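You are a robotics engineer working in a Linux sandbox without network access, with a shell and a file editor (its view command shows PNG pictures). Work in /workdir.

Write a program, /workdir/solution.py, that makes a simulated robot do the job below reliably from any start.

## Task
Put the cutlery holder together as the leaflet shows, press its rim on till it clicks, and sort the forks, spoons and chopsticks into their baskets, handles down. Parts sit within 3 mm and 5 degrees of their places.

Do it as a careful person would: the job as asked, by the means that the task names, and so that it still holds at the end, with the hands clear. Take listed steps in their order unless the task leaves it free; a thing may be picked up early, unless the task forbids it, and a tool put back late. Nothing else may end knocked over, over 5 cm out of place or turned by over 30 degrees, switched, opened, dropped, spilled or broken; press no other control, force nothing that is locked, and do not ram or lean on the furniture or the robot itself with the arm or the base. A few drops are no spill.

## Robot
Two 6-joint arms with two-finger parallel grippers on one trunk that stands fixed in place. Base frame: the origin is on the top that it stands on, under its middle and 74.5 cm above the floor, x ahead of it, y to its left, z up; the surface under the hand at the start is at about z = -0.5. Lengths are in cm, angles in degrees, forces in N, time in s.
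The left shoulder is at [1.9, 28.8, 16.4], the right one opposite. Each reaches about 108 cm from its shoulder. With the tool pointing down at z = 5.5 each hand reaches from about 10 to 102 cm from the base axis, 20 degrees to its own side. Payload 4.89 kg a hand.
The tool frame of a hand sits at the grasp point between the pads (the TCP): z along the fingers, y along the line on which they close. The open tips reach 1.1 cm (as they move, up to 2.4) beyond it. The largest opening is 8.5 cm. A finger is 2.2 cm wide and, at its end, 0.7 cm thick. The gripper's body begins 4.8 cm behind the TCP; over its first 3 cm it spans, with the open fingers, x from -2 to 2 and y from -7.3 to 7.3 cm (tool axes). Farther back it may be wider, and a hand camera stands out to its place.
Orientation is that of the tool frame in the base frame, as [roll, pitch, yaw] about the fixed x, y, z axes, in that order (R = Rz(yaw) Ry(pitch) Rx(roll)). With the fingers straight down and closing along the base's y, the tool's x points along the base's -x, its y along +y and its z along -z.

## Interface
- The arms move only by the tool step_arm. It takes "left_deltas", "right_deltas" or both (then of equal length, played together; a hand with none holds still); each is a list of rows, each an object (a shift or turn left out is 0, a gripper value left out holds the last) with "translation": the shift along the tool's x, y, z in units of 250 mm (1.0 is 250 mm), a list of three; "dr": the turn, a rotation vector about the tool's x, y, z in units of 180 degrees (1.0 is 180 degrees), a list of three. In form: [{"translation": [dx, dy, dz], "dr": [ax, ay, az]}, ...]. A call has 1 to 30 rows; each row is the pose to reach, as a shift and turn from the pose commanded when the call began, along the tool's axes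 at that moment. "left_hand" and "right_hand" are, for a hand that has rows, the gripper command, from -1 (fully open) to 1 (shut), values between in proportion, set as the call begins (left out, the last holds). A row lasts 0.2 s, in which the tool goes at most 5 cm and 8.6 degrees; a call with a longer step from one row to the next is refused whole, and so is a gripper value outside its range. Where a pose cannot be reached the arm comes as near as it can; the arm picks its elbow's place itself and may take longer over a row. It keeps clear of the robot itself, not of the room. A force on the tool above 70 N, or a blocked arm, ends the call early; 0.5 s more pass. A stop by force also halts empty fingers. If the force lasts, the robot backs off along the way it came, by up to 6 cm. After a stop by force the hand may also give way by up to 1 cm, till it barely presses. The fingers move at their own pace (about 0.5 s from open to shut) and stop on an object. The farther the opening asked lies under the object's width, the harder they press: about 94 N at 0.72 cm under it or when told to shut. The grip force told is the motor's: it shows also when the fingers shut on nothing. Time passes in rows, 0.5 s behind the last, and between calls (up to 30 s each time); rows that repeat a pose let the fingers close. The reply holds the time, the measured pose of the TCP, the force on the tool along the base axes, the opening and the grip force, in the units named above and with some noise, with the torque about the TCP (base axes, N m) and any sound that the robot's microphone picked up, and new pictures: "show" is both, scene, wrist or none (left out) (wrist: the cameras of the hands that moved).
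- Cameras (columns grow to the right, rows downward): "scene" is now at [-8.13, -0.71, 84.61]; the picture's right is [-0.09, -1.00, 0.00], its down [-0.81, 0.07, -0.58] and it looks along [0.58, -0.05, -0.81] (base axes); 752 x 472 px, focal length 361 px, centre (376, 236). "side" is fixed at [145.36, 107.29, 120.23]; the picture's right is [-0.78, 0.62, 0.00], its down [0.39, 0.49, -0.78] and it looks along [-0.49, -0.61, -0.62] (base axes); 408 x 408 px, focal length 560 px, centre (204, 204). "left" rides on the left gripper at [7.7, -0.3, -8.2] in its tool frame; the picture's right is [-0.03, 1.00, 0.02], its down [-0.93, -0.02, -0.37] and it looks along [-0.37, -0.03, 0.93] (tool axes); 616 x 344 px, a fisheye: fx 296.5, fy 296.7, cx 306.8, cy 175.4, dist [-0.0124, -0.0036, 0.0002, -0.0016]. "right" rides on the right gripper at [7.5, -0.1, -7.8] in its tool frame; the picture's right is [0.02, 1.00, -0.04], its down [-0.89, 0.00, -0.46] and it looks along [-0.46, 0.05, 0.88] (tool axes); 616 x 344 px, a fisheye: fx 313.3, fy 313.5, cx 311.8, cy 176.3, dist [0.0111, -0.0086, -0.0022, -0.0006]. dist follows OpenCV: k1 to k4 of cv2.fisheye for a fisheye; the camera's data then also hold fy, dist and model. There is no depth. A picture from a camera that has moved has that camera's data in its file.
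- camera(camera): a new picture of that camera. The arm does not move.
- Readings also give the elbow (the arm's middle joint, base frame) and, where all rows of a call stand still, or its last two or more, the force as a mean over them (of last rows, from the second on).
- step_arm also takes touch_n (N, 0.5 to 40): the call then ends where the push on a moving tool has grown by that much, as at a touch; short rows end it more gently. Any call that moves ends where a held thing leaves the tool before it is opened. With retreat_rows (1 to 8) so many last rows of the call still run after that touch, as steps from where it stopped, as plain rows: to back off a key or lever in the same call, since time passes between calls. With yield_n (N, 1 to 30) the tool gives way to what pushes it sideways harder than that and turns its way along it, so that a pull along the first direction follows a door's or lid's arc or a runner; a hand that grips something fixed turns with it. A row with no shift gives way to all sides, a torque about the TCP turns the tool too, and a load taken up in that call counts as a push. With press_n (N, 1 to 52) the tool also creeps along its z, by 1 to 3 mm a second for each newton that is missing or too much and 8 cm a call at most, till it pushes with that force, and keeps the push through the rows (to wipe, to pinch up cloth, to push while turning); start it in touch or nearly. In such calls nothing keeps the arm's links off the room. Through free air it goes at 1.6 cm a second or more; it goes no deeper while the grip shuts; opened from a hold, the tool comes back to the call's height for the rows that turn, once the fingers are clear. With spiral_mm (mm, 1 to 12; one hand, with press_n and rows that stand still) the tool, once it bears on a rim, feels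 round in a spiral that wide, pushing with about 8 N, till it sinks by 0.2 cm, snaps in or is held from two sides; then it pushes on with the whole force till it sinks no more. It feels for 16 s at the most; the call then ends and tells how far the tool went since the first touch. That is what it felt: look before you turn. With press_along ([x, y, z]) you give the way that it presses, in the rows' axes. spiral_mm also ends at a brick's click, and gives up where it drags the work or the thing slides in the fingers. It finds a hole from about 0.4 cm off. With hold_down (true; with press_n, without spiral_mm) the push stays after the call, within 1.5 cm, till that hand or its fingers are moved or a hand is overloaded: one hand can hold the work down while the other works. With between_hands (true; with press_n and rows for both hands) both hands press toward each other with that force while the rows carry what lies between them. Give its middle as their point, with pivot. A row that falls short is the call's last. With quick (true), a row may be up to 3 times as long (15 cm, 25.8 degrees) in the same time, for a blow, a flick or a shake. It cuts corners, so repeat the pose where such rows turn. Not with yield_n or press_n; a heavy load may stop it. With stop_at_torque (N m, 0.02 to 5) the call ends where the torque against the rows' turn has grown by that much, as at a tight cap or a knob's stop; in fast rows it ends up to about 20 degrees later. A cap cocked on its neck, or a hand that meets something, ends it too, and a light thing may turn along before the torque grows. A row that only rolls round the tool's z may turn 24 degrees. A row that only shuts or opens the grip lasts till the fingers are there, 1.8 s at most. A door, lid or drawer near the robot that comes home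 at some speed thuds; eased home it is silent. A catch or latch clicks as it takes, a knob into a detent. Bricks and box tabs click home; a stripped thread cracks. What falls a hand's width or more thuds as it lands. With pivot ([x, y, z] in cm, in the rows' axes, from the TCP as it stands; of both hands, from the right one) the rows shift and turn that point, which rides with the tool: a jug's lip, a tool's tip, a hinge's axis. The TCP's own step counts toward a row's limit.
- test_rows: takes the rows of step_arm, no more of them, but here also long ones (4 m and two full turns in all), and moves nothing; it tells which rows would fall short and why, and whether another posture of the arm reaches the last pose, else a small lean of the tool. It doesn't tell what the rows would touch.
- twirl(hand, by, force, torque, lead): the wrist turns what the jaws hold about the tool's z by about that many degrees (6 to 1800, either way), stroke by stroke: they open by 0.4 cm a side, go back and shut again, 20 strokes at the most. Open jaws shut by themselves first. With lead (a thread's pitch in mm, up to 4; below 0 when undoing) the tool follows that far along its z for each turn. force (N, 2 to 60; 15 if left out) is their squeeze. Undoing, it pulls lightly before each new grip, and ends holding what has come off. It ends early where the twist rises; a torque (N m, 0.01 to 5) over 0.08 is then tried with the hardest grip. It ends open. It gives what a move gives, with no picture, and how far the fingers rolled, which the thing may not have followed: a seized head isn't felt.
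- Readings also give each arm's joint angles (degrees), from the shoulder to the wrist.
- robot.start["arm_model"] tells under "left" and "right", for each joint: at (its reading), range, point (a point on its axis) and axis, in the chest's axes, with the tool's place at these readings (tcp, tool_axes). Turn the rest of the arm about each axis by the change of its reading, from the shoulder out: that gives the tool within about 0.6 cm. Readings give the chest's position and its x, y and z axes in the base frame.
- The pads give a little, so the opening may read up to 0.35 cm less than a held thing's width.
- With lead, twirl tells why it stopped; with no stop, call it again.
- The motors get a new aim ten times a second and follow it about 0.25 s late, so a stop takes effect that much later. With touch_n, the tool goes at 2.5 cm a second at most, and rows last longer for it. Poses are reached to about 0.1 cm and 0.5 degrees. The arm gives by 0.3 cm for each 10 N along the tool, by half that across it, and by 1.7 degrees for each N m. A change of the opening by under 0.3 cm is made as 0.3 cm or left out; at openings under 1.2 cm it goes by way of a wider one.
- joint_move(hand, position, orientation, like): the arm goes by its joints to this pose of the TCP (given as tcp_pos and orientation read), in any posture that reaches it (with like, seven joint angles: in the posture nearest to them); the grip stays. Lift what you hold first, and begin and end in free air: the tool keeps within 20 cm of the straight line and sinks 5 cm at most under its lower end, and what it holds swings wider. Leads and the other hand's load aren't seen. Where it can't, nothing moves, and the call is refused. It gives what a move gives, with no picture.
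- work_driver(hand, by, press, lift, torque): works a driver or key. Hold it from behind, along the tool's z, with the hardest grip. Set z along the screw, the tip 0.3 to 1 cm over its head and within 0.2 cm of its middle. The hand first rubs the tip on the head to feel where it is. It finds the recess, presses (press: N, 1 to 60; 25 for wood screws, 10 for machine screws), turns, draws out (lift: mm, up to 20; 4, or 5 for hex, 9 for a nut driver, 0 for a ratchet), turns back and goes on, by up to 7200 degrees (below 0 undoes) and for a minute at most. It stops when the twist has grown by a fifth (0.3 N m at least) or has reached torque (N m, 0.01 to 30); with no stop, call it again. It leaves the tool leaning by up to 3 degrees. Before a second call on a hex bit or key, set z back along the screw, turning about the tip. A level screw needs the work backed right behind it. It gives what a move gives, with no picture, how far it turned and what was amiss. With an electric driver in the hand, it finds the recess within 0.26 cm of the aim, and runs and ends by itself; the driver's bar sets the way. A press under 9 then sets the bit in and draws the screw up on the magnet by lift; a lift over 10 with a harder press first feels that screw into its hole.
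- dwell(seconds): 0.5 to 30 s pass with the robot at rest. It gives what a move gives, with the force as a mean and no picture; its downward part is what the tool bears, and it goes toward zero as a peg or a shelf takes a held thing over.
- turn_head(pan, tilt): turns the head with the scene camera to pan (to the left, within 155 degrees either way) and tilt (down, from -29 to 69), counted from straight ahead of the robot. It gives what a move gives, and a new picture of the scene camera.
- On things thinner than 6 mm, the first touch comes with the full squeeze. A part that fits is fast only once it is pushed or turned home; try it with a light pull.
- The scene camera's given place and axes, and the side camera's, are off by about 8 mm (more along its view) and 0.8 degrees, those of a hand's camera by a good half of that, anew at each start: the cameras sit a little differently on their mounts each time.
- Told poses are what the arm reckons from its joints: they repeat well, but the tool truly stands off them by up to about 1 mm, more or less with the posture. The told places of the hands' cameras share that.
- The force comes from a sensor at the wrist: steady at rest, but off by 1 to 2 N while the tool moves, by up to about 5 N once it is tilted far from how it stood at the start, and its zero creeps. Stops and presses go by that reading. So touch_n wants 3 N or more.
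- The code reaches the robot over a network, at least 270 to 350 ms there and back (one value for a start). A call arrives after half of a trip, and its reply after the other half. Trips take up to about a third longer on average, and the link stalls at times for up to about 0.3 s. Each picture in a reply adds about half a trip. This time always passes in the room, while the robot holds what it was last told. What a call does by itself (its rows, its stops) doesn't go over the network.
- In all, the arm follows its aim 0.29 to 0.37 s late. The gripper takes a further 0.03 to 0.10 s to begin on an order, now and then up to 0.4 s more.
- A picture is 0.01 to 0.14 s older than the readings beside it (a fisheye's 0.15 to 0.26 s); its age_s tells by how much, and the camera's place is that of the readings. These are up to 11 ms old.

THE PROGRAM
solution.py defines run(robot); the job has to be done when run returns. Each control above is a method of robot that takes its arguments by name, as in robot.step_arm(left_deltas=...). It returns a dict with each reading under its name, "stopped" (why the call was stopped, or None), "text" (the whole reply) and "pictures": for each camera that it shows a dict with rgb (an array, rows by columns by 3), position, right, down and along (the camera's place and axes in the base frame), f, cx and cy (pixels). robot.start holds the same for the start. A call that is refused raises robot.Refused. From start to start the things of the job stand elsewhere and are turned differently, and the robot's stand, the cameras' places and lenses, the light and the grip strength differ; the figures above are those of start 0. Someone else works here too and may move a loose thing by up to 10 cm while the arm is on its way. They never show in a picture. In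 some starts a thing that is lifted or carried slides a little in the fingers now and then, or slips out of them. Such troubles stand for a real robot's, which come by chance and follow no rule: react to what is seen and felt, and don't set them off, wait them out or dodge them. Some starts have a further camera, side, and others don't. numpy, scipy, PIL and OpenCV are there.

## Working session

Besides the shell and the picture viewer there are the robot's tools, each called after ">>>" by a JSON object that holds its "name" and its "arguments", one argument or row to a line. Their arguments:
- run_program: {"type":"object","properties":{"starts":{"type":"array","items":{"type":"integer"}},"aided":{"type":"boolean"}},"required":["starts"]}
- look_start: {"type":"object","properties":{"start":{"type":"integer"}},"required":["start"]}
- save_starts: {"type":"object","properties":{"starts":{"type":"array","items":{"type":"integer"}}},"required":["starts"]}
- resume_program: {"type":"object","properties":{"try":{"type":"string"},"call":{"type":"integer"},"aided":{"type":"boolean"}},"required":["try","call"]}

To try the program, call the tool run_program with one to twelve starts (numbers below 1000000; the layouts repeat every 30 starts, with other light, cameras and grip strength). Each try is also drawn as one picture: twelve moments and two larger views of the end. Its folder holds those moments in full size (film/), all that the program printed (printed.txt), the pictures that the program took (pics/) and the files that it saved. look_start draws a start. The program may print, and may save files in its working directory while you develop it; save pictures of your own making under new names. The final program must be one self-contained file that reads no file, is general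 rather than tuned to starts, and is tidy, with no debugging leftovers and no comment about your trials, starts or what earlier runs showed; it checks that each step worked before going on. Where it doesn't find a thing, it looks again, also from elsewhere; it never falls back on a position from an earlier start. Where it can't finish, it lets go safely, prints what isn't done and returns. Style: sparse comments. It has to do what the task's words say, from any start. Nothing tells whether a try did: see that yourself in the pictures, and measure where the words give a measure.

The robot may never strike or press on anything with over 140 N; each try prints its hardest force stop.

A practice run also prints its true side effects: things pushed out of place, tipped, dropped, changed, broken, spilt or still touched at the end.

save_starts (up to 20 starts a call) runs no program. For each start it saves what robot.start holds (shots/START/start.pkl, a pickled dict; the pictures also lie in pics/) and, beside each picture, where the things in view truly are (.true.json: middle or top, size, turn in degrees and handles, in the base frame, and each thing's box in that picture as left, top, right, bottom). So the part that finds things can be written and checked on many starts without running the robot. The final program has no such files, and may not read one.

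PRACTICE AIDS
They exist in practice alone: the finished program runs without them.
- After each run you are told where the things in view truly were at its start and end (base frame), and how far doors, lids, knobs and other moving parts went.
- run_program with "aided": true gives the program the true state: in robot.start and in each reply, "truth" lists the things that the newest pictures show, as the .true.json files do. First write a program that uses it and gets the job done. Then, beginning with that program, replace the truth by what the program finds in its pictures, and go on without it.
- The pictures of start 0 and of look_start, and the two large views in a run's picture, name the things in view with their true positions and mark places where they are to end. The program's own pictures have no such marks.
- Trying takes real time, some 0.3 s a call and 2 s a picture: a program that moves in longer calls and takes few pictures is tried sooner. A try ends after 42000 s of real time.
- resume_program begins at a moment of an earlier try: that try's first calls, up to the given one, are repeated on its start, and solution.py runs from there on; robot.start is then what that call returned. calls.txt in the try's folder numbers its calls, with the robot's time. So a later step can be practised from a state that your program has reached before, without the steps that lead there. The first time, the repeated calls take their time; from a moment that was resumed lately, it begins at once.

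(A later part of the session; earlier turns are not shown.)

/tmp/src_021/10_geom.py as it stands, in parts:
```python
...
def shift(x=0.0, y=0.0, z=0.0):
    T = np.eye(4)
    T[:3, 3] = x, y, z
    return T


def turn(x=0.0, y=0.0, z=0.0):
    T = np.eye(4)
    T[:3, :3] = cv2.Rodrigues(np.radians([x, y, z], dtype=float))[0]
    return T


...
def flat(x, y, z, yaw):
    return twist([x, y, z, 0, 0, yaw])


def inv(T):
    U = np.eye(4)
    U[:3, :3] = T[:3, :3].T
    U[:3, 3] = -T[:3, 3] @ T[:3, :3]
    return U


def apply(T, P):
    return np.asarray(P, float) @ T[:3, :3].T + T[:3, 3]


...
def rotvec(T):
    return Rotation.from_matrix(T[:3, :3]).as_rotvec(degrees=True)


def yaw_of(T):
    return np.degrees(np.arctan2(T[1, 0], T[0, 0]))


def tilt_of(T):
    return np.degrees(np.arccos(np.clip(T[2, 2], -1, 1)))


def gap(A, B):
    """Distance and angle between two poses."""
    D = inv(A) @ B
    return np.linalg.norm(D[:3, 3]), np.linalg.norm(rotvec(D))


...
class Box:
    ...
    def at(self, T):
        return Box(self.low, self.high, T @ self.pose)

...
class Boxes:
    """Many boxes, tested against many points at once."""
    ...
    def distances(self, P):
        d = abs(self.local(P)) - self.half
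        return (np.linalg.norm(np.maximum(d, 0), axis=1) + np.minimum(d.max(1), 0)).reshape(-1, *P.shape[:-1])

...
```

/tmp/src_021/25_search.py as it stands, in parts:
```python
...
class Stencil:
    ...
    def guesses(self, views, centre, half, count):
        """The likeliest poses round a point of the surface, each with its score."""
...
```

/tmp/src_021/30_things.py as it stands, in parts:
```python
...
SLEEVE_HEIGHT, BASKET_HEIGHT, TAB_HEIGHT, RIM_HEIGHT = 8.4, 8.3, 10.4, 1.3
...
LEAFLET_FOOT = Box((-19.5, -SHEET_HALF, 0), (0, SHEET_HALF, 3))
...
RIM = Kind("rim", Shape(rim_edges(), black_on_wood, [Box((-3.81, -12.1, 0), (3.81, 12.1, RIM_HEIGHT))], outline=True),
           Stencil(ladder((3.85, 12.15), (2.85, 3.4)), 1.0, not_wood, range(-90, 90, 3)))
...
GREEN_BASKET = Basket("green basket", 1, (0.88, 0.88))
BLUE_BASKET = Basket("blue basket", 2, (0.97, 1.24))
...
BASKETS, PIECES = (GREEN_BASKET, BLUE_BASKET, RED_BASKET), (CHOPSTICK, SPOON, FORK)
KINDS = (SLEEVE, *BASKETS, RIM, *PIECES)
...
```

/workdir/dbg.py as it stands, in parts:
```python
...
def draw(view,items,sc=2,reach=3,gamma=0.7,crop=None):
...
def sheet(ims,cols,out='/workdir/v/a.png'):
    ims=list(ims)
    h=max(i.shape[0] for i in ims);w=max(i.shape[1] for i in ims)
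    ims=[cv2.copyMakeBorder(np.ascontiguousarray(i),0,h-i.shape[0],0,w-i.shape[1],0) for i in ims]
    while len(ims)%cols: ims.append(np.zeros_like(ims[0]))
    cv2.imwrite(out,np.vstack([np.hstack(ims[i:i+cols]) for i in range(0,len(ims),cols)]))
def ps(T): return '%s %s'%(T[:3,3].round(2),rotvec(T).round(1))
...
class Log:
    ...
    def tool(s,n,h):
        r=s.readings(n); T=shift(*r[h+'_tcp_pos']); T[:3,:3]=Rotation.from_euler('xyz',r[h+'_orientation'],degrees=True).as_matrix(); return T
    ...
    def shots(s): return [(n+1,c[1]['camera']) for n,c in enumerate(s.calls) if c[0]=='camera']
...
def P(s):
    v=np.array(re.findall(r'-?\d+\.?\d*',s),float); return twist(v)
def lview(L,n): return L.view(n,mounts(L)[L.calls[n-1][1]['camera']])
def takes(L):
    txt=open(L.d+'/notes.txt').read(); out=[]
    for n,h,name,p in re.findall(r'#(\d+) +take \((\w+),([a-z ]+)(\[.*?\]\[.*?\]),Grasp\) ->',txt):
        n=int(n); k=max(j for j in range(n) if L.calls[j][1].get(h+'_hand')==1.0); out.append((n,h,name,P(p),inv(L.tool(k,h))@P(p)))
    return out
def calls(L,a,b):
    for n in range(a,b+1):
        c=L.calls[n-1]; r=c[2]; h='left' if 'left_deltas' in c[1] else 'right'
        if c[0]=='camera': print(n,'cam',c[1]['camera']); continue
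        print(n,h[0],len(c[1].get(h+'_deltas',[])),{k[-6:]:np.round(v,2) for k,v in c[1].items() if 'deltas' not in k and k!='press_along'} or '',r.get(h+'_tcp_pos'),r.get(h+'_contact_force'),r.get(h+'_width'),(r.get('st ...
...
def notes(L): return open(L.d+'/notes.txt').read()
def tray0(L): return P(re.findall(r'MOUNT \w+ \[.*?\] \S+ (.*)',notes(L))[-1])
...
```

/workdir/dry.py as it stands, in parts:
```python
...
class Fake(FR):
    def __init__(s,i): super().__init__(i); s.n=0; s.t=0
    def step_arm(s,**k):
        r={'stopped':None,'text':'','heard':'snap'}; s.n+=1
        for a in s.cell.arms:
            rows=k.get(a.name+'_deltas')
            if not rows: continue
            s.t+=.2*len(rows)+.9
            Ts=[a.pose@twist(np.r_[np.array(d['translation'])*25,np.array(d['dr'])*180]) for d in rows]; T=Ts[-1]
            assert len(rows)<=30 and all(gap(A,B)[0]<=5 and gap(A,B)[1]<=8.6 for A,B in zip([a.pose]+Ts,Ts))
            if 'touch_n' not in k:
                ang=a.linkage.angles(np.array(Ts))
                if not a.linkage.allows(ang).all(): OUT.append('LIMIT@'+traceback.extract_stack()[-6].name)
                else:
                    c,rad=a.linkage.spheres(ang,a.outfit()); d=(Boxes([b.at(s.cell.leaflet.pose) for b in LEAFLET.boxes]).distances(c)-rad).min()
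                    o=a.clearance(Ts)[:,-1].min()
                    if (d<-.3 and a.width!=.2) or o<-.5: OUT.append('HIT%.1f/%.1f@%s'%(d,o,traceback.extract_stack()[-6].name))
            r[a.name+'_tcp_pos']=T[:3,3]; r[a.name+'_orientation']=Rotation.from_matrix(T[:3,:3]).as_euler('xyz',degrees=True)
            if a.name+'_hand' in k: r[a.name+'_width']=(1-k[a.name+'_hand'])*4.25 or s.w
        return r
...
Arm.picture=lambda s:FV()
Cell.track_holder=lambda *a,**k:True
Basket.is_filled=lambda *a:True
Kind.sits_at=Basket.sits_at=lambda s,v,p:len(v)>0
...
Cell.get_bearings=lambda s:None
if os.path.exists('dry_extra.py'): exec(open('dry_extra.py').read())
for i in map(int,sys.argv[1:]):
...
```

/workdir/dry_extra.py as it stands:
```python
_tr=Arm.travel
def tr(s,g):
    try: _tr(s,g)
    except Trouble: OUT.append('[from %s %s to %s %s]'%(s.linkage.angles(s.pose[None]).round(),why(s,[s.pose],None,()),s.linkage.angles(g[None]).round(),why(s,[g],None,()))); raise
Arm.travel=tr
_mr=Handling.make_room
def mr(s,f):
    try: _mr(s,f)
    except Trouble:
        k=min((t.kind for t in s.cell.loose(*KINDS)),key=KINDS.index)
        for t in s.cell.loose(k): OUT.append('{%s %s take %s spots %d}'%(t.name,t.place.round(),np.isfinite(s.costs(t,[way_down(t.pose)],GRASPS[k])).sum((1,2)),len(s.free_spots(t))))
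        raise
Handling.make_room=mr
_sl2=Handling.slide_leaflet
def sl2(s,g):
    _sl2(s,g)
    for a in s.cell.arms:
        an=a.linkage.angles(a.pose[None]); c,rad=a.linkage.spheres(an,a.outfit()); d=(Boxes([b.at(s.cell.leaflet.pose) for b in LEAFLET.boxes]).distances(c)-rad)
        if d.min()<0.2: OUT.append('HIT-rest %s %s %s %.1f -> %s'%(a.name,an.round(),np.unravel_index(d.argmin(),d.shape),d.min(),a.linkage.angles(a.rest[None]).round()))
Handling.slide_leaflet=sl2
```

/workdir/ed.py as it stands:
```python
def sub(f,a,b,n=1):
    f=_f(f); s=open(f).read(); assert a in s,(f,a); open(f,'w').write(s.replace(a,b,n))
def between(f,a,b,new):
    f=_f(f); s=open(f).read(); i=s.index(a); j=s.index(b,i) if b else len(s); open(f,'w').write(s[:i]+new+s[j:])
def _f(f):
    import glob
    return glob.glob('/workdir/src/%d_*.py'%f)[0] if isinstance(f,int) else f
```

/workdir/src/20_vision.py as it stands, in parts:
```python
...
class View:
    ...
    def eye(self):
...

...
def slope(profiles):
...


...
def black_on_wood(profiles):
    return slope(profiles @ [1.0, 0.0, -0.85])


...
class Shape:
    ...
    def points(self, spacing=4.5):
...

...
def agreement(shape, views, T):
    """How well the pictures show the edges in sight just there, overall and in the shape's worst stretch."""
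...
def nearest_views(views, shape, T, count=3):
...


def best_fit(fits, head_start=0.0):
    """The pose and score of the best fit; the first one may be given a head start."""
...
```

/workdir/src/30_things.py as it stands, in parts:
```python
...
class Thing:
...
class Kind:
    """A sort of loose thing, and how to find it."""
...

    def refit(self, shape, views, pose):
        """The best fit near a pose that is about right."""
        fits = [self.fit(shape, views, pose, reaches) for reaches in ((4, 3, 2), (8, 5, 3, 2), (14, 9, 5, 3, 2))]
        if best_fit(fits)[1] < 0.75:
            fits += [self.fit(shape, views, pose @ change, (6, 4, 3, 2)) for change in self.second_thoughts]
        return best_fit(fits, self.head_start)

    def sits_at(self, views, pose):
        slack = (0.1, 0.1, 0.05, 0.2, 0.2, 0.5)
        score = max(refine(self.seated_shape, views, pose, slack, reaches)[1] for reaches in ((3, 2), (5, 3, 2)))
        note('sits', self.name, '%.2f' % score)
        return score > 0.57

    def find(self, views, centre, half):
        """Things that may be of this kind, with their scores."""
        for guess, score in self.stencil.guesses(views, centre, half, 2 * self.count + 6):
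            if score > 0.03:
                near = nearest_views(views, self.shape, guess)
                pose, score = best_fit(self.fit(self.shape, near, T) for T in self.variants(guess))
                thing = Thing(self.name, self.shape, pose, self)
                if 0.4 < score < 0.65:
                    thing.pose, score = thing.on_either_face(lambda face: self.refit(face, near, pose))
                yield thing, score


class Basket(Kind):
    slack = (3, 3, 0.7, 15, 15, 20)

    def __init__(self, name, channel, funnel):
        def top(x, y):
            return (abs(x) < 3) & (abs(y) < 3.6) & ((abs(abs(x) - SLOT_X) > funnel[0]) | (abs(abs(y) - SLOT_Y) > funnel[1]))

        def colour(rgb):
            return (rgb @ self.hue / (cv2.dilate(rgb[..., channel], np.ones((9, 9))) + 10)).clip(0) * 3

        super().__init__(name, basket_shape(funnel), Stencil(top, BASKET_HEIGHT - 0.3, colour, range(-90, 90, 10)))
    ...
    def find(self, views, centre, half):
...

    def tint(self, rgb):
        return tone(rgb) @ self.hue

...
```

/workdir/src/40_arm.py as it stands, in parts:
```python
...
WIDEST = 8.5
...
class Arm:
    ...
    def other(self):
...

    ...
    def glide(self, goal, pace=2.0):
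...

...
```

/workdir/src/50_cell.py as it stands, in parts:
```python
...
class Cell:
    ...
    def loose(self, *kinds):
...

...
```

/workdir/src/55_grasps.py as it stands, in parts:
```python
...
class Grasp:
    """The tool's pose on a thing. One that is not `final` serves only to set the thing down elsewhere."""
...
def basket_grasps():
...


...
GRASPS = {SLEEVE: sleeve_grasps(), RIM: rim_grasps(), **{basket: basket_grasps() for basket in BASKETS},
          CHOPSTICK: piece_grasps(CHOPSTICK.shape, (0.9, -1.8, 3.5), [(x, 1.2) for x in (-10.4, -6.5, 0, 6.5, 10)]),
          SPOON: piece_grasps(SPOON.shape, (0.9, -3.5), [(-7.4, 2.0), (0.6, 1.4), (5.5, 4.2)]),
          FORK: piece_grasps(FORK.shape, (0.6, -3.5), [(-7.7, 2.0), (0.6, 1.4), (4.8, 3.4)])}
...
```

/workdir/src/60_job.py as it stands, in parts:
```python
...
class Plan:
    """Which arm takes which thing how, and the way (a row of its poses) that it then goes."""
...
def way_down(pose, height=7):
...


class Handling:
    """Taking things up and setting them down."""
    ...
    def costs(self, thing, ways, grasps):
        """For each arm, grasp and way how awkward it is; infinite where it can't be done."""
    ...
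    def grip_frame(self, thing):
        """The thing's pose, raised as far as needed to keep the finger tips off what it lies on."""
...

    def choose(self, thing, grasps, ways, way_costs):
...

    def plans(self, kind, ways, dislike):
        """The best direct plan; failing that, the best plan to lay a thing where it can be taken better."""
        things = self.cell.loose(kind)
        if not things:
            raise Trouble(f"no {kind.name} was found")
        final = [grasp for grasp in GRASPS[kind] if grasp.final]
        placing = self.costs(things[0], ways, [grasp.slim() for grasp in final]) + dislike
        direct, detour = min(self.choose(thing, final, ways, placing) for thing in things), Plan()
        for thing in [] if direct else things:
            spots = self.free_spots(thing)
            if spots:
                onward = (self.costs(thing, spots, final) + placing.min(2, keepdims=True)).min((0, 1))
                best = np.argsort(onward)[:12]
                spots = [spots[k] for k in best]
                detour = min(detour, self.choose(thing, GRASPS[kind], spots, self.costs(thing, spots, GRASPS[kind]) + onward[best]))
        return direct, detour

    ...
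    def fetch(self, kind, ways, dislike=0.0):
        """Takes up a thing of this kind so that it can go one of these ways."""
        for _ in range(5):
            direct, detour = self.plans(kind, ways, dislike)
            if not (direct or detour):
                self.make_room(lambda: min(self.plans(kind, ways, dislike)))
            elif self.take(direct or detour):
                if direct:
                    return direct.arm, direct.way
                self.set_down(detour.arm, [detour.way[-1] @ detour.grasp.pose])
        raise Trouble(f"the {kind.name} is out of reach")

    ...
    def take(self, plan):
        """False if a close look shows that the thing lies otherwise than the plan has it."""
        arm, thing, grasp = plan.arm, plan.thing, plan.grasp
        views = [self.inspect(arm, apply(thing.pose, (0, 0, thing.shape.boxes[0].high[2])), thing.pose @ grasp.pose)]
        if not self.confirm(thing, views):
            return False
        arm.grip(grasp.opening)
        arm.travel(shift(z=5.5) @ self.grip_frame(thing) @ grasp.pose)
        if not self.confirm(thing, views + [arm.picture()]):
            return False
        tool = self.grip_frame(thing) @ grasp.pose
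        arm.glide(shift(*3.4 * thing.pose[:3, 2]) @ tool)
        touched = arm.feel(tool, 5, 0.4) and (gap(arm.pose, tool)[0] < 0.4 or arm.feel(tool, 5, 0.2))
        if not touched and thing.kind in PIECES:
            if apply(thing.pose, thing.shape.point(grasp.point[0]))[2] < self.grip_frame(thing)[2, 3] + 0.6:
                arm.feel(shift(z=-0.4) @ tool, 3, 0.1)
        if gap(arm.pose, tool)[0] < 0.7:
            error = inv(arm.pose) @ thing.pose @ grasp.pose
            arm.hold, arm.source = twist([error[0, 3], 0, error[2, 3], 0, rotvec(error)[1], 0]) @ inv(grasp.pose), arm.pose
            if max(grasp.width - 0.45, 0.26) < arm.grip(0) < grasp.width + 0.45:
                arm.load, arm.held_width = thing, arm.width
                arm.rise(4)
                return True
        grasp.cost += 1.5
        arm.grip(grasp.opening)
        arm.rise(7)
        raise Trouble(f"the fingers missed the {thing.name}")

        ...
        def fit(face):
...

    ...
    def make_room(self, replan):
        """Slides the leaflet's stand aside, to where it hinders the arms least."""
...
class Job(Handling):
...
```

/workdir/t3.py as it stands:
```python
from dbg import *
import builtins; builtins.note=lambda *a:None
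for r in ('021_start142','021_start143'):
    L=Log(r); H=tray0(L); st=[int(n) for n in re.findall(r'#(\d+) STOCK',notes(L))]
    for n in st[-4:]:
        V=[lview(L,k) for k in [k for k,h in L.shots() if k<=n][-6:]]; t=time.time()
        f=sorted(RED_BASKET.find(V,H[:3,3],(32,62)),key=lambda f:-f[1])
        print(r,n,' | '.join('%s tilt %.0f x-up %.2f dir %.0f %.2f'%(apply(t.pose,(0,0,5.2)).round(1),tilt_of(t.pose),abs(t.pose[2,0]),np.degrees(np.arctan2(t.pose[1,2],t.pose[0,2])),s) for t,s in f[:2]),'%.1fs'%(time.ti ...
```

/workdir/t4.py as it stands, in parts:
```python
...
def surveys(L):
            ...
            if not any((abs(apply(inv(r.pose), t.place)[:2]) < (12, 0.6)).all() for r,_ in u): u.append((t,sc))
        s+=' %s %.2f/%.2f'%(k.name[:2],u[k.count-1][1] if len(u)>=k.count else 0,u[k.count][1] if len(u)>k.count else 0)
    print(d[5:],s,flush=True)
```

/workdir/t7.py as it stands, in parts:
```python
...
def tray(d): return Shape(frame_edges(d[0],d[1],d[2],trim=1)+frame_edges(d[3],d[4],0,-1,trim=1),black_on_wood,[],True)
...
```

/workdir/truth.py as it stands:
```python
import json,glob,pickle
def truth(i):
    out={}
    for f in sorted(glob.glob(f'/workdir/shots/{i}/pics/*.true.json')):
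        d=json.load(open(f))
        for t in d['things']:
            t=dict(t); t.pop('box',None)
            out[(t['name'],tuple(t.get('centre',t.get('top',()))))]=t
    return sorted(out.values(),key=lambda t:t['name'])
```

```bash
cd /workdir && cat > t6.py <<'EOF'
from dbg import *
import builtins; builtins.note=lambda *a:None
L=Log('021_start133'); T=P('[43.98 13.53 0.24][0. 0. -0.3]')
V=[lview(L,158),lview(L,161)]
print([agreement(RIM.shape,[v],T) for v in V],agreement(RIM.shape,V,T),[agreement(RIM.seated_shape,[v],T) for v in V])
sheet([draw(v,[(RIM.shape,T)],1) for v in V],2)
# all second confirm views
K={k.name:k for k in KINDS}; R={}
for d in sorted(glob.glob('runs/02[01]*')):
    L=Log(d)
    for n,name,p in re.findall(r'#(\d+) +confirm \(([a-z ]+)(\[.*?\]\[.*?\]),\(View,View\)\)',notes(L)):
        n=int(n); k=K[name]
        if k in PIECES and n%3: continue
        V=[lview(L,j) for j in [j for j,h in L.shots() if j<=n][-2:]]; R.setdefault(name.split()[-1],[]).append([agreement(k.shape,v,P(p)) for v in (V[:1],V,V[1:])])
for k,v in R.items(): print(k,len(v),np.sort(v,0)[:4].T.round(2).tolist())
EOF
timeout 500 python t6.py
```

```text
[np.float64(0.640272225132258), np.float64(0.37349867835783657)] 0.5365774468098374 [np.float64(0.4359653708671324), np.float64(0.4758333834115829)]
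sleeve 25 [[0.65, 0.68, 0.69, 0.69], [0.46, 0.59, 0.62, 0.64], [0.05, 0.47, 0.56, 0.56]]
basket 76 [[0.68, 0.69, 0.69, 0.7], [0.51, 0.73, 0.74, 0.74], [0.2, 0.71, 0.71, 0.76]]
rim 22 [[0.62, 0.64, 0.72, 0.73], [0.54, 0.55, 0.61, 0.63], [0.37, 0.41, 0.41, 0.46]]
spoon 33 [[0.14, 0.14, 0.69, 0.74], [0.28, 0.31, 0.7, 0.73], [0.4, 0.47, 0.6, 0.68]]
fork 38 [[0.67, 0.68, 0.71, 0.71], [0.68, 0.68, 0.71, 0.72], [0.63, 0.67, 0.7, 0.72]]
chopstick 27 [[0.56, 0.57, 0.59, 0.61], [0.61, 0.61, 0.62, 0.63], [0.59, 0.65, 0.65, 0.67]]
```

View /workdir/v/a.png

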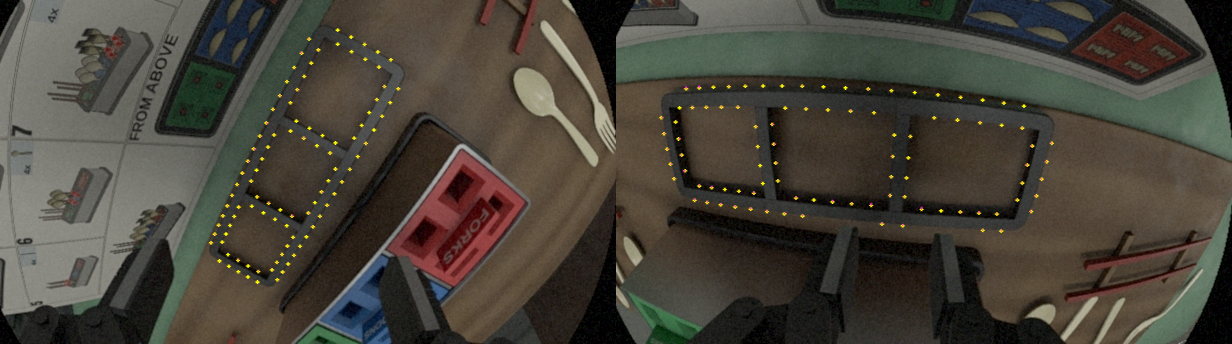

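```bash
cd /workdir && cat > /tmp/e.py <<'EOF'
from ed import *
sub(20,'''    return slope(profiles @ [1.0, 0.0, -0.85])
''','''    return slope(profiles @ [1.0, 0.0, -0.85]) * 80 / (profiles.mean((1, 2)) + 10).clip(30, 80)[:, None]
''')
EOF
PYTHONPATH=/workdir python /tmp/e.py
cat > t6.py <<'EOF'
from t4 import *
K={k.name:k for k in KINDS}; R=[]; S=[]
for d in sorted(glob.glob('runs/02[01]*')):
    L=Log(d)
    for n,name,p in re.findall(r'#(\d+) +confirm \((rim)(\[.*?\]\[.*?\]),\(View,View\)\)',notes(L)):
        n=int(n); k=K[name]
        V=[lview(L,j) for j in [j for j,h in L.shots() if j<=n][-2:]]; R.append([agreement(k.shape,v,P(p)) for v in (V[:1],V,V[1:])]+[max(agreement(k.shape,V[1:],P(p)@e) for e in (shift(.8),shift(0,.8),shift(-.8),shift(0,-.8)))])
    f=sorted(RIM.find(surveys(L),tray0(L)[:3,3],(32,62)),key=lambda f:-f[1]); S.append([f[0][1],max([0]+[s for t,s in f if gap(t.pose,f[0][0].pose)[0]>1])])
print(np.sort(R,0)[:5].T, np.max(R,0)); print(np.sort(S,0)[:5,0],np.sort(S,0)[-5:,1])
EOF
timeout 500 python t6.py
```

```text
[[0.77 0.78 0.78 0.79 0.8 ]
 [0.66 0.67 0.68 0.68 0.7 ]
 [0.46 0.5  0.52 0.52 0.54]
 [0.34 0.37 0.38 0.39 0.39]] [0.93 0.8  0.73 0.52]
[0.68 0.7  0.73 0.77 0.78] [0.42 0.43 0.44 0.44 0.44]
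```

```bash
cd /workdir && cat > t6.py <<'EOF'
from t4 import *
for d in sys.argv[1:]:
    L=Log(d); V=surveys(L); H=tray0(L); s=''
    for k in BASKETS:
        t,sc=best_fit(Kind.find(k,V,H[:3,3],(32,62))); sh=copy.copy(k.shape); sh.edges=sh.edges[sh.edges[:,1,2]>.2]
        s+=' %.2f/%.2f'%(sc,k.refit(sh,nearest_views(V,sh,t.pose),t.pose)[1])
    print(d[-3:],s,flush=True)
EOF
export OMP_NUM_THREADS=1; ls -d runs/020* runs/021* | xargs -n 6 -P 2 timeout 500 python t6.py | sort | sed -e 's/0\././g' | paste - - -
```

```text
120  .85/.82 .70/.68 .70/.67	121  .85/.85 .72/.73 .76/.76	122  .61/.67 .84/.81 .80/.81
123  .76/.78 .69/.68 .79/.79	124  .87/.87 .73/.75 .75/.74	125  .84/.82 .87/.87 .81/.79
127  .85/.84 .81/.82 .85/.83	128  .73/.72 .77/.76 .74/.76	129  .80/.81 .78/.75 .76/.73
130  .83/.83 .85/.84 .82/.82	131  .75/.77 .80/.78 .86/.86	132  .80/.80 .80/.80 .77/.75
133  .81/.83 .84/.81 .84/.82	134  .77/.76 .82/.81 .78/.77	135  .69/.67 .88/.87 .78/.77
136  .85/.85 .81/.80 .80/.77	137  .66/.66 .57/.59 .64/.64	138  .86/.86 .87/.86 .83/.83
139  .79/.79 .77/.77 .78/.78	140  .78/.78 .78/.77 .83/.80	141  .75/.75 .82/.80 .76/.77
142  .82/.81 .76/.76 .83/.84	143  .89/.89 .81/.79 .85/.84	144  .78/.79 .80/.78 .69/.66
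```

```bash
cd /workdir && cat > t6.py <<'EOF'
from t4 import *
ims=[]
for d,k in (('021_start137',BLUE_BASKET),('020_start122',GREEN_BASKET)):
    L=Log(d); V=surveys(L); H=tray0(L)
    t,sc=best_fit(Kind.find(k,V,H[:3,3],(32,62))); N=nearest_views(V,k.shape,t.pose); print(ps(t.pose),sc,[round(agreement(k.shape,[v],t.pose),2) for v in N],[x[3][:3,3] for x in takes(L) if x[2]==k.name],[rotvec(x[3]) for x in takes(L) if x[2]==k.name])
    ims+=[draw(v,[(k.shape,t.pose)],3,crop=(380,330)) for v in (N*3)[:3]]
sheet(ims,3)
EOF
python t6.py
```

```text
[ 28.28 -39.     0.11] [  1.6   0.3 -66.5] 0.5668378297033466 [np.float64(0.75), np.float64(0.36), np.float64(0.62)] [array([ 28.19, -39.24,   0.22])] [array([  0. ,   0.4, -66.6])]
[ 39.78 -40.28  -0.  ] [  5.6   3.2 -83.1] 0.6098155077715418 [np.float64(0.7), np.float64(0.53)] [array([ 39.57, -41.02,   0.34])] [array([ -0.2,   0.3, -84. ])]
```

View /workdir/v/a.png

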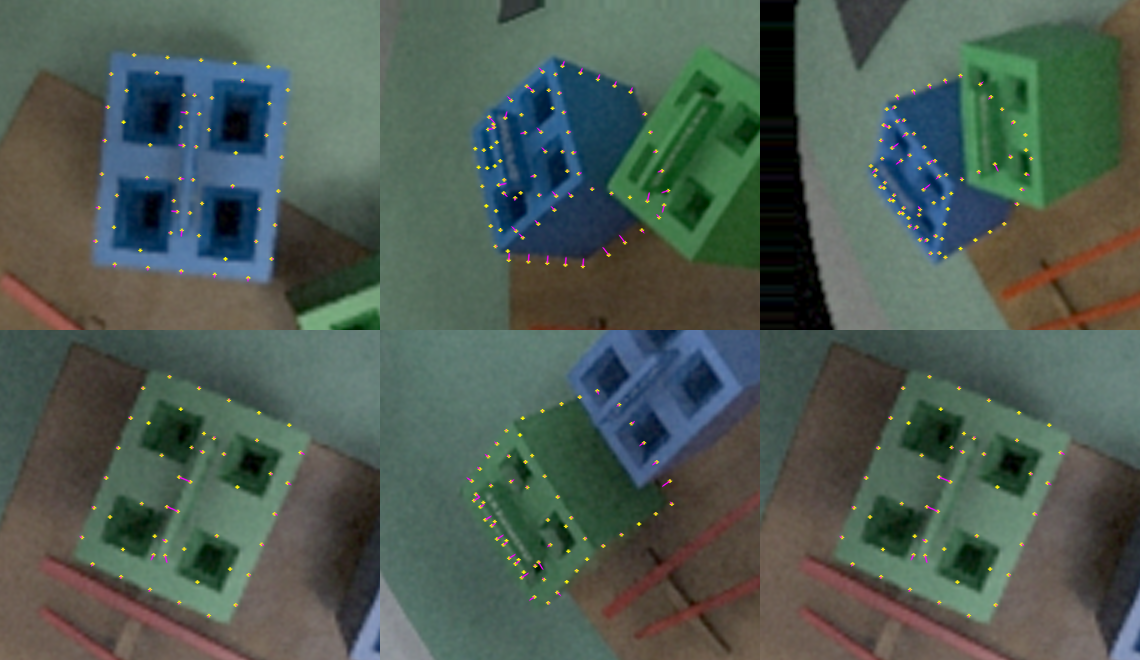

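```bash
cd /workdir && cat > /tmp/e.py <<'EOF'
from ed import *
sub(30,'''    slack = (3, 3, 0.7, 15, 15, 20)
''','''    slack, convincing = (3, 3, 0.7, 15, 15, 20), 0.52
''')
between(30,'    def find(self, views, centre, half):\n        found = list(super','    def tint','''    def refit(self, shape, views, pose):
        fits = [super().refit(shape, views, pose)]
        if tilt_of(pose) > 45:
            fits.append(super().refit(shape, views, pose @ shift(z=BASKET_HEIGHT) @ turn(x=180)))
        return best_fit(fits)

    def find(self, views, centre, half):
        """One that does not stand anywhere may lie on its side."""
        found = list(super().find(views, centre, half))
        for guess, _ in self.blob.guesses(views, centre, half, 3) if best_fit(found)[1] < 0.65 else []:
            near = nearest_views(views, self.shape, guess)
            lying = [guess @ flat(0, 0, height, yaw) @ turn(y=90) @ flat(0, 0, -BASKET_HEIGHT / 2, roll)
                     for height, roll in ((3, 0), (3.6, 90)) for yaw in range(0, 360, 20)]
            pose, score = self.refit(self.shape, near, best_fit(self.fit(self.shape, near, T, (14, 9, 5, 3, 2)) for T in lying)[0])
            if score > 0.6:
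                found.append((Thing(self.name, self.shape, pose, self), score))
        return found

''')
sub(60,'''        arm.glide(shift(*3.4 * thing.pose[:3, 2]) @ tool)
''','''        arm.glide((shift(*3.4 * thing.pose[:3, 2]) if tilt_of(thing.pose) < 45 else shift(z=4.5)) @ tool)
''')
EOF
PYTHONPATH=/workdir python /tmp/e.py; timeout 300 python t3.py
```

```text
021_start142 156 [ 41.8 -49.2   2.7] tilt 89 x-up 1.00 dir -12 0.77 | [30.7 19.5  6. ] tilt 2 x-up 0.04 dir -41 0.31 4.2s
021_start142 174 [ 41.8 -49.    2.8] tilt 89 x-up 1.00 dir -13 0.74 | [ 42.  -49.3   4.5] tilt 19 x-up 0.13 dir -121 0.33 3.6s
021_start142 192 [ 41.8 -49.2   2.7] tilt 90 x-up 1.00 dir -12 0.81 | [ 41.1 -47.9   4.9] tilt 11 x-up 0.13 dir -56 0.32 2.9s
021_start142 210 [ 41.8 -49.2   2.7] tilt 90 x-up 1.00 dir -12 0.77 | [31.6 18.8  4.2] tilt 9 x-up 0.16 dir -10 0.36 3.0s
021_start143 183 [47.6 28.9  4.2] tilt 86 x-up 1.00 dir -25 0.78 | [83.5 -2.7  5.4] tilt 17 x-up 0.29 dir 173 0.25 3.6s
021_start143 201 [47.6 29.   4.1] tilt 86 x-up 0.99 dir -25 0.70 | [32.9 17.3  5.1] tilt 9 x-up 0.00 dir -61 0.37 3.0s
021_start143 219 [47.6 28.9  4.2] tilt 86 x-up 1.00 dir -25 0.74 | [47.6 28.9  4.2] tilt 86 x-up 1.00 dir -25 0.74 4.4s
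021_start143 237 [47.6 28.9  4.2] tilt 85 x-up 0.99 dir -26 0.75 | [29.7 53.9  5.5] tilt 19 x-up 0.06 dir -74 0.39 3.8s
```

```bash
cd /workdir && python - <<'EOF'
s=open('dry.py').read()
s=s.replace("    def step_arm(s,**k):","    def dwell(s,**k): return {}\n    def step_arm(s,**k):",1)
s=s.replace("Cell.track_holder=lambda *a,**k:True","Cell.track_holder=lambda *a,**k:True\nCell.fit_holder=lambda s,*a,**k:(s.tray.pose,1)")
open('dry.py','w').write(s)
open('dry_extra.py','a').write('''
if os.environ.get('SAMPLE'):
    _f=Handling.fetch; RNG=np.random.default_rng(int(sys.argv[1]))
    def fetch(s,kind,ways,dislike=0.):
        c=s.cell
        if len(c.loose(kind))==1 and kind.name.split()[-1] in os.environ['SAMPLE']:
            if not min(s.plans(kind,ways,dislike)): s.make_room(lambda: min(s.plans(kind,ways,dislike)))
            t=c.loose(kind)[0]; p0=t.pose; n=0
            others=Boxes([b.at(o.pose) for o in c.things if o is not t for b in o.shape.boxes]+[LEAFLET_FOOT.at(c.leaflet.pose)])
            while n<4:
                u=RNG.choice([0,RNG.random(),1.]); xy=p0[:2,3]*(1-u)+ways[0][0][:2,3]*u+RNG.normal(0,4,2)
                T=flat(*xy,c.level,RNG.uniform(0,360) if RNG.random()<.7 else yaw_of(p0)+RNG.normal(0,8))
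                if kind in BASKETS: h,r=((3,0),(3.6,90))[RNG.integers(2)]; T=T@shift(z=h)@turn(y=90)@flat(0,0,-4.15,r)
                else: T=T@shift(z=-t.shape.points()[:,2].min())
                if others.distances(apply(T,t.shape.points(.5))+[0,0,.3]).min()<0.1: continue
                n+=1; t.pose=T; ok=min(s.plans(kind,ways,dislike)); r=inv(c.tray.pose)@T
                if not ok:
                    ml=Handling.move_leaflet; Handling.move_leaflet=lambda *a:0
                    try: _mr(s,lambda: min(s.plans(kind,ways,dislike))); ok='slide'
                    except Trouble: pass
                    Handling.move_leaflet=ml
                print(sys.argv[1],'S',kind.name.split()[-1],'slide' if ok=='slide' else 'ok' if ok else 'FAIL',r[:2,3].round(1),round(yaw_of(r@turn(y=-90) if kind in BASKETS else r)),np.isfinite(s.costs(t,[way_down(s.grip_frame(t))],GRASPS[kind])).sum((1,2)),flush=True)
            t.pose=p0
        return _f(s,kind,ways,dislike)
    Handling.fetch=fetch
''')
EOF
export OMP_NUM_THREADS=1 OPENBLAS_NUM_THREADS=1; seq 0 29 | SAMPLE="basket chopstick spoon fork" timeout 570 xargs -n 1 -P 2 timeout 250 python dry.py > v/samp.txt; grep ' S ' v/samp.txt | awk '{print $3,$4}' | sort | uniq -c; grep -E 'FAIL|TROUBLE|HIT|LIMIT' v/samp.txt | cut -c1-300; grep -oE 'cpu.*' v/samp.txt | tr '\n' ' '
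```

```text
     64 basket FAIL
    100 basket ok
     21 basket slide
     60 chopstick ok
     59 fork ok
      1 fork slide
      2 spoon FAIL
     57 spoon ok
      1 spoon slide
0 S basket FAIL [-6.8 31.8] 169 [0 0]
0 S basket FAIL [-6.6 34.5] 175 [0 0]
1 S basket FAIL [-23.2 -32.1] -33 [0 0]
1 S basket FAIL [-16.7 -47.2] -74 [0 0]
0 S basket FAIL [ -8.9 -26.5] -169 [0 0]
0 S basket FAIL [ -4.6 -15.7] -164 [0 0]
0 S basket FAIL [ -5.1 -17.5] -170 [0 0]
0 S basket FAIL [ -7.6 -50.1] 159 [0 0]
0 S basket FAIL [-23.3 -43.3] -156 [0 0]
2 S basket FAIL [ -8.  -16.9] 173 [0 0]
3 S basket FAIL [ 8.  37.6] 172 [0 0]
3 S basket FAIL [ -8.1 -29.2] -155 [0 0]
2 S basket FAIL [-13.1  41.8] -135 [0 0]
2 S basket FAIL [-8.5 41.4] -161 [0 0]
4 S basket FAIL [-14.7 -34.7] -128 [0 0]
4 S basket FAIL [-16.3 -47.3] -126 [0 0]
4 S basket FAIL [-12.2 -44.7] -139 [0 0]
4 S basket FAIL [-12.4 -42.1] 108 [0 0]
5 S basket FAIL [-5.4 18.3] 173 [0 0]
5 S basket FAIL [-10.2 -23.3] 61 [0 0]
5 S basket FAIL [-11.4 -49.4] -163 [0 0]
6 S basket FAIL [-7.3 19.9] 120 [0 0]
6 S basket FAIL [ -9.9 -30.1] -163 [0 0]
6 S basket FAIL [-11.3 -25.2] -125 [0 0]
7 S basket FAIL [-18.8 -26. ] -172 [0 0]
6 S basket FAIL [-14.2 -38.9] -109 [0 0]
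7 S basket FAIL [-14.8  31.5] 140 [0 0]
7 S basket FAIL [-10.2  32.9] 137 [0 0]
7 S basket FAIL [-7.8 33.2] -164 [0 0]
7 S basket FAIL [  1.2 -44.2] -86 [0 0]
8 S basket FAIL [-11.1 -18.3] -141 [0 0]
8 S basket FAIL [-10.5 -26.2] 169 [0 0]
7 S basket FAIL [ -4.4 -45.7] -84 [0 0]
8 S basket FAIL [ -9.8 -21.8] -117 [0 0]
8 S basket FAIL [ -9.7 -43.6] 145 [0 0]
8 S basket FAIL [-13.1 -35.7] 138 [0 0]
9 S basket FAIL [-11.  -22.4] 33 [0 0]
9 S basket FAIL [ -9.3 -22.7] 48 [0 0]
9 S basket FAIL [-7.3 35.1] -153 [0 0]
9 S basket FAIL [-9.3 22.7] -173 [0 0]
10 S basket FAIL [ -0.6 -44.5] -43 [0 0]
9 S basket FAIL [-3.9 30.4] -172 [0 0]
10 S basket FAIL [ -4.3 -17.9] 167 [0 0]
10 S basket FAIL [ -8.3 -28.4] 153 [0 0]
10 S basket FAIL [ -7.8 -26.2] 128 [0 0]
9 S basket FAIL [-22.  -42.8] -178 [0 0]
10 S basket FAIL [-14.8  31.2] -128 [0 0]
9 S basket FAIL [ -8.4 -37.3] -142 [0 0]
11 S basket FAIL [-13.9 -40.3] 60 [0 0]
11 S basket FAIL [-14.5 -41.1] 93 [0 0]
11 S basket FAIL [ -6.2 -19.6] -172 [0 0]
13 S basket FAIL [-10.6 -47.7] 44 [0 0]
13 S basket FAIL [-11.1 -46.5] 20 [0 0]
14 S basket FAIL [-11.2 -29.6] 142 [0 0]
13 S basket FAIL [-11.2 -44.8] 20 [0 0]
14 S basket FAIL [-15.1  22.6] 114 [0 0]
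13 S basket FAIL [7.8 3.2] -87 [0 0]
14 S basket FAIL [-16.2  24.5] 126 [0 0]
13 S basket FAIL [ -4.3 -55.2] -60 [0 0]
14 S basket FAIL [-21.8 -41.8] -77 [0 0]
14 S basket FAIL [ -9.4 -16. ] 0 [0 0]
14 S basket FAIL [-12.4 -40.2] -174 [0 0]
13 S spoon FAIL [6.7 4.7] 90 [0 0]
15 S basket FAIL [-6.3 18.6] 148 [0 0]
14 S spoon FAIL [7.5 6.4] 93 [0 0]
15 S basket FAIL [-9.1 21. ] 136 [0 0]
cpu 75 cpu 80 cpu 52 cpu 82 cpu 63 cpu 59 cpu 80 cpu 98 cpu 66 cpu 71 cpu 104 cpu 37 cpu 62 cpu 87 
```

```bash
cd /workdir && cat > /tmp/e.py <<'EOF'
from ed import *
between(55,'def basket_grasps','def rim_grasps','''def basket_grasps():
    by_tab = [Grasp((0, 0, BASKET_HEIGHT + 0.3), yaw, tilt, 0.4, 3.0, abs(tilt) / 20)
              for yaw in (90, -90) for tilt in (0, 20, -20, 35, -35, 50, -50, 62, -62)]
    return by_tab + [Grasp((0, 0, BASKET_HEIGHT - 2.6), yaw, tilt, width, min(width + 1.8, WIDEST), 2 + abs(tilt) / 20, False)
                     for yaw, width in ((0, 7.2), (180, 7.2), (90, 6.0), (-90, 6.0)) for tilt in range(-90, 91, 18)]


''')
EOF
PYTHONPATH=/workdir python /tmp/e.py
cat >> dry_extra.py <<'EOF'
if os.environ.get('SAMPLE')=='basket':
    _st=Job.steps; Job.steps=lambda s:list(_st(s))[:4]
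EOF
export OMP_NUM_THREADS=1 OPENBLAS_NUM_THREADS=1; seq 0 29 | SAMPLE="basket" timeout 570 xargs -n 1 -P 2 timeout 250 python dry.py > v/samp.txt; grep ' S ' v/samp.txt | awk '{print $3,$4}' | sort | uniq -c; grep -E 'FAIL|TROUBLE|HIT|LIMIT' v/samp.txt | cut -c1-300 | sed 's/S basket FAIL//' | paste - - -; grep -oE 'cpu.*' v/samp.txt | tr '\n' ' '
```

```text
grep: v/samp.txt: binary file matches
grep: v/samp.txt: binary file matches
grep: v/samp.txt: binary file matches
```

```bash
cd /workdir && pgrep -f dry.py; grep -a ' S ' v/samp.txt | tr -d '\0' | awk '{print $3,$4}' | sort | uniq -c; grep -aE 'FAIL|TROUBLE|HIT|LIMIT' v/samp.txt | tr -d '\0' | cut -c1-300 | sed 's/S basket FAIL//' | paste - - -; grep -aoE 'cpu.*' v/samp.txt | tr '\n' ' '
```

```text
8820
8821
8822
8823
     67 basket FAIL
    207 basket ok
     55 basket slide
      4 chopstick ok
      4 fork ok
      4 spoon ok
0  [-6.8 31.8] 169 [2 4]	0  [-6.6 34.5] 175 [1 4]	1  [-23.2 -32.1] -33 [2 0]
0  [ -7.6 -50.1] 159 [0 2]	0  [-23.3 -43.3] -156 [0 0]	2  [ -8.  -16.9] 173 [1 1]
2  [-13.1  41.8] -135 [0 2]	4  [-14.7 -34.7] -128 [2 0]	4  [-16.3 -47.3] -126 [0 0]
4  [-12.2 -44.7] -139 [0 0]	5  [-11.4 -49.4] -163 [0 0]	4  [-12.4 -42.1] 108 [2 0]
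6  [-13.  -32.9] 113 [2 1]	7  [-18.8 -26. ] -172 [0 2]	6  [ -9.9 -30.1] -163 [1 0]
6  [-11.3 -25.2] -125 [2 0]	8  [-11.1 -18.3] -141 [0 0]	7  [-14.8  31.5] 140 [0 0]
8  [ -9.7 -43.6] 145 [4 0]	8  [-13.1 -35.7] 138 [2 2]	7  [  1.2 -44.2] -86 [0 2]
7  [ -4.4 -45.7] -84 [0 2]	9  [-7.3 35.1] -153 [0 2]	9  [-9.3 22.7] -173 [0 0]
9  [-22.  -42.8] -178 [0 0]	10  [-14.8  31.2] -128 [0 0]	9  [ -8.4 -37.3] -142 [0 0]
13  [-10.6 -47.7] 44 [0 0]	11  [ -6.2 -19.6] -172 [2 2]	13  [-11.1 -46.5] 20 [0 0]
13  [-11.2 -44.8] 20 [0 0]	14  [-11.2 -29.6] 142 [1 1]	13  [7.8 3.2] -87 [0 0]
14  [-15.1  22.6] 114 [0 2]	13  [ -4.3 -55.2] -60 [0 0]	14  [-16.2  24.5] 126 [0 2]
15  [-9.1 21. ] 136 [0 4]	14  [-21.8 -41.8] -77 [1 0]	15  [-16.4 -26.2] -83 [3 0]
14  [ -9.4 -16. ] 0 [0 0]	16  [-16.5 -37.8] 104 [2 0]	17  [-14.9 -26. ] -127 [0 0]
17  [-18.5 -39.9] 93 [2 0]	17  [-9.2 25.9] 140 [0 4]	19  [  5.1 -17.1] -180 [0 0]
20  [ -6.6 -26.8] 171 [2 0]	19  [-22.4 -46.5] -120 [0 0]	20  [-10.3 -33.8] 158 [1 0]
19 slR0 HIT-1.1/29.0@park grR0 blR0 reL0 | 169s cpu 36	21  [-11.   32.8] -116 [2 1]	20  [-10.  -40.9] -106 [0 0]
20  [-15.  -45.1] -109 [0 0]	22  [  8.1 -10.6] 92 [0 0]	21  [-7.2 31.6] 171 [0 2]
22  [-15.6 -27.5] -115 [4 0]	23  [-26.1 -31. ] 152 [0 0]	22  [ -9.6 -47.8] -135 [0 0]
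23  [-13.4  27. ] -175 [0 0]	25  [-10.   30.4] -159 [0 1]	24  [ 11.7 -44.3] -108 [0 2]
26  [-18.6 -32.9] 3 [0 0]	24  [  4.1 -54.9] -71 [0 0]	26  [-13.8 -27.9] -172 [0 0]
24  [  9.5 -47. ] -78 [0 2]	26  [-11.4 -48.6] 136 [0 2]	15  [-11.  -31.8] -77 [0 0]
15  [ -4.4 -49.4] 151 [2 0]	15  [ -9.7 -41.7] -151 [0 0]	
cpu 56 cpu 74 cpu 19 cpu 48 cpu 19 cpu 37 cpu 27 cpu 37 cpu 74 cpu 34 cpu 52 cpu 7 cpu 37 cpu 54 cpu 58 cpu 44 cpu 40 cpu 54 cpu 40 cpu 36 cpu 53 cpu 43 cpu 43 cpu 43 cpu 8 cpu 44 cpu 116 
```

```bash
cd /workdir && pkill -f dry.py; cat > /tmp/e.py <<'EOF'
from ed import *
between(60,'        direct, detour = min(self.choose','    def fetch','''        direct = min(self.choose(thing, final, ways, placing) for thing in things)
        if direct:
            return direct, Plan()
        detour = min(self.detour(thing, final, placing.min(2, keepdims=True)) for thing in things)
        if not detour and tilt_of(things[0].pose) > 45:
            lying = shift(*-apply(things[0].pose, kind.shape.points()).mean(0)) @ things[0].pose
            detour = self.detour(things[0], [grasp for grasp in GRASPS[kind] if tilt_of(grasp.pose) > 120], 10, lying)
        return direct, detour

    def detour(self, thing, next_grasps, next_costs, attitude=np.eye(4)):
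        spots, grasps = self.free_spots(thing, attitude), GRASPS[thing.kind]
        if not spots:
            return Plan()
        onward = (self.costs(thing, spots, next_grasps) + next_costs).min((0, 1))
        best = np.argsort(onward)[:2000 // len(grasps)]
        spots = [spots[k] for k in best]
        return self.choose(thing, grasps, spots, self.costs(thing, spots, grasps) + onward[best])

    def free_spots(self, thing, attitude=np.eye(4)):
        tray, points = self.cell.tray.pose, apply(attitude, thing.shape.points(2))
        others = Boxes([box.at(other.pose) for other in self.cell.things if other is not thing for box in other.shape.boxes])
        spots = [flat(x, y, -points[:, 2].min(), yaw) for x in (12, 15, -9.5) for y in (0, -8, 8) for yaw in range(0, 360, 30)]
        return [way_down(tray @ spot @ attitude) for spot in spots
                if others.distances(apply(tray @ spot, points)).min() > 2 and abs(apply(spot, points)[:, 0] - 3).max() < 16]

''')
sub(60,'''        for _ in range(5):
            direct, detour''','''        for _ in range(7):
            direct, detour''')
EOF
PYTHONPATH=/workdir python /tmp/e.py
export OMP_NUM_THREADS=1 OPENBLAS_NUM_THREADS=1; seq 0 19 | SAMPLE="basket" timeout 570 xargs -n 1 -P 2 timeout 250 python dry.py > v/samp.txt; pkill -f 'python dry.py';  grep -a ' S ' v/samp.txt | tr -d '\0' | awk '{print $3,$4}' | sort | uniq -c; grep -aE 'FAIL|TROUBLE|HIT|LIMIT' v/samp.txt | tr -d '\0' | cut -c1-300 | sed 's/S basket FAIL//' | paste - - -
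```

```text
     18 basket FAIL
    210 basket ok
     12 basket slide
0  [-23.3 -43.3] -156 [0 0]	4  [-16.3 -47.3] -126 [0 0]	4  [-12.2 -44.7] -139 [0 0]
5  [-11.4 -49.4] -163 [0 0]	8  [-11.1 -18.3] -141 [0 0]	7  [-14.8  31.5] 140 [0 0]
9  [-9.3 22.7] -173 [0 0]	9  [-22.  -42.8] -178 [0 0]	9  [ -8.4 -37.3] -142 [0 0]
13  [-10.6 -47.7] 44 [0 0]	13  [-11.1 -46.5] 20 [0 0]	14  [ -9.4 -16. ] 0 [0 0]
13  [-11.2 -44.8] 20 [0 0]	13  [7.8 3.2] -87 [0 0]	13  [ -4.3 -55.2] -60 [0 0]
17  [-14.9 -26. ] -127 [0 0]	19  [  5.1 -17.1] -180 [0 0]	19  [-22.4 -46.5] -120 [0 0]
19 slR0 HIT-1.1/29.0@park grR0 blR0 reL0 | 169s cpu 46		
```

```bash
cd /workdir && cat > t6.py <<'EOF'
from dbg import *
for d in sorted(glob.glob('runs/01[89]*')+glob.glob('runs/02[01]*')):
    L=Log(d); tk=takes(L)
    for n,name,p in re.findall(r'#(\d+) LOST ([a-z ]+) \S+ (.*)',notes(L)):
        n=int(n); k=max(j for j in range(n) if 1.0 in (L.calls[j][1].get('left_hand'),L.calls[j][1].get('right_hand'))); h='left' if 'left_hand' in L.calls[k][1] else 'right'
        D=P(p)[:3,3]-L.tool(k+1,h)[:3,3]
        print(d[-3:],name,'calls',n-k-1,'t %.1f'%(L.calls[n-1][2]['clock']-L.calls[k][2]['clock']),'dz %.1f dxy %.1f'%(D[2],np.hypot(*D[:2])))
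EOF
python t6.py
```

```text
t34 chopstick calls 18 t 41.8 dz 18.4 dxy 32.1
t35 chopstick calls 1 t 1.9 dz 3.9 dxy 0.0
t36 chopstick calls 2 t 4.7 dz 8.8 dxy 11.2
t36 chopstick calls 1 t 1.7 dz 3.8 dxy 0.0
t36 spoon calls 1 t 1.7 dz 4.0 dxy 0.0
121 chopstick calls 3 t 11.4 dz 22.0 dxy 41.3
121 spoon calls 2 t 6.3 dz 3.9 dxy 23.3
121 fork calls 2 t 6.4 dz 3.6 dxy 50.8
121 fork calls 2 t 5.0 dz 7.8 dxy 3.3
124 blue basket calls 1 t 1.9 dz 4.1 dxy 0.0
124 chopstick calls 3 t 11.0 dz 22.0 dxy 41.3
133 chopstick calls 2 t 3.8 dz 5.0 dxy 4.9
136 chopstick calls 1 t 1.8 dz 3.9 dxy 0.0
137 spoon calls 1 t 1.4 dz 2.9 dxy 0.0
138 fork calls 2 t 4.0 dz 6.8 dxy 1.7
141 blue basket calls 1 t 1.6 dz 4.0 dxy 0.0
141 chopstick calls 2 t 3.4 dz 12.2 dxy 2.0
142 red basket calls 2 t 3.9 dz 9.7 dxy 5.7
143 blue basket calls 2 t 3.8 dz 15.9 dxy 2.6
143 red basket calls 2 t 3.6 dz 15.0 dxy 0.4
```

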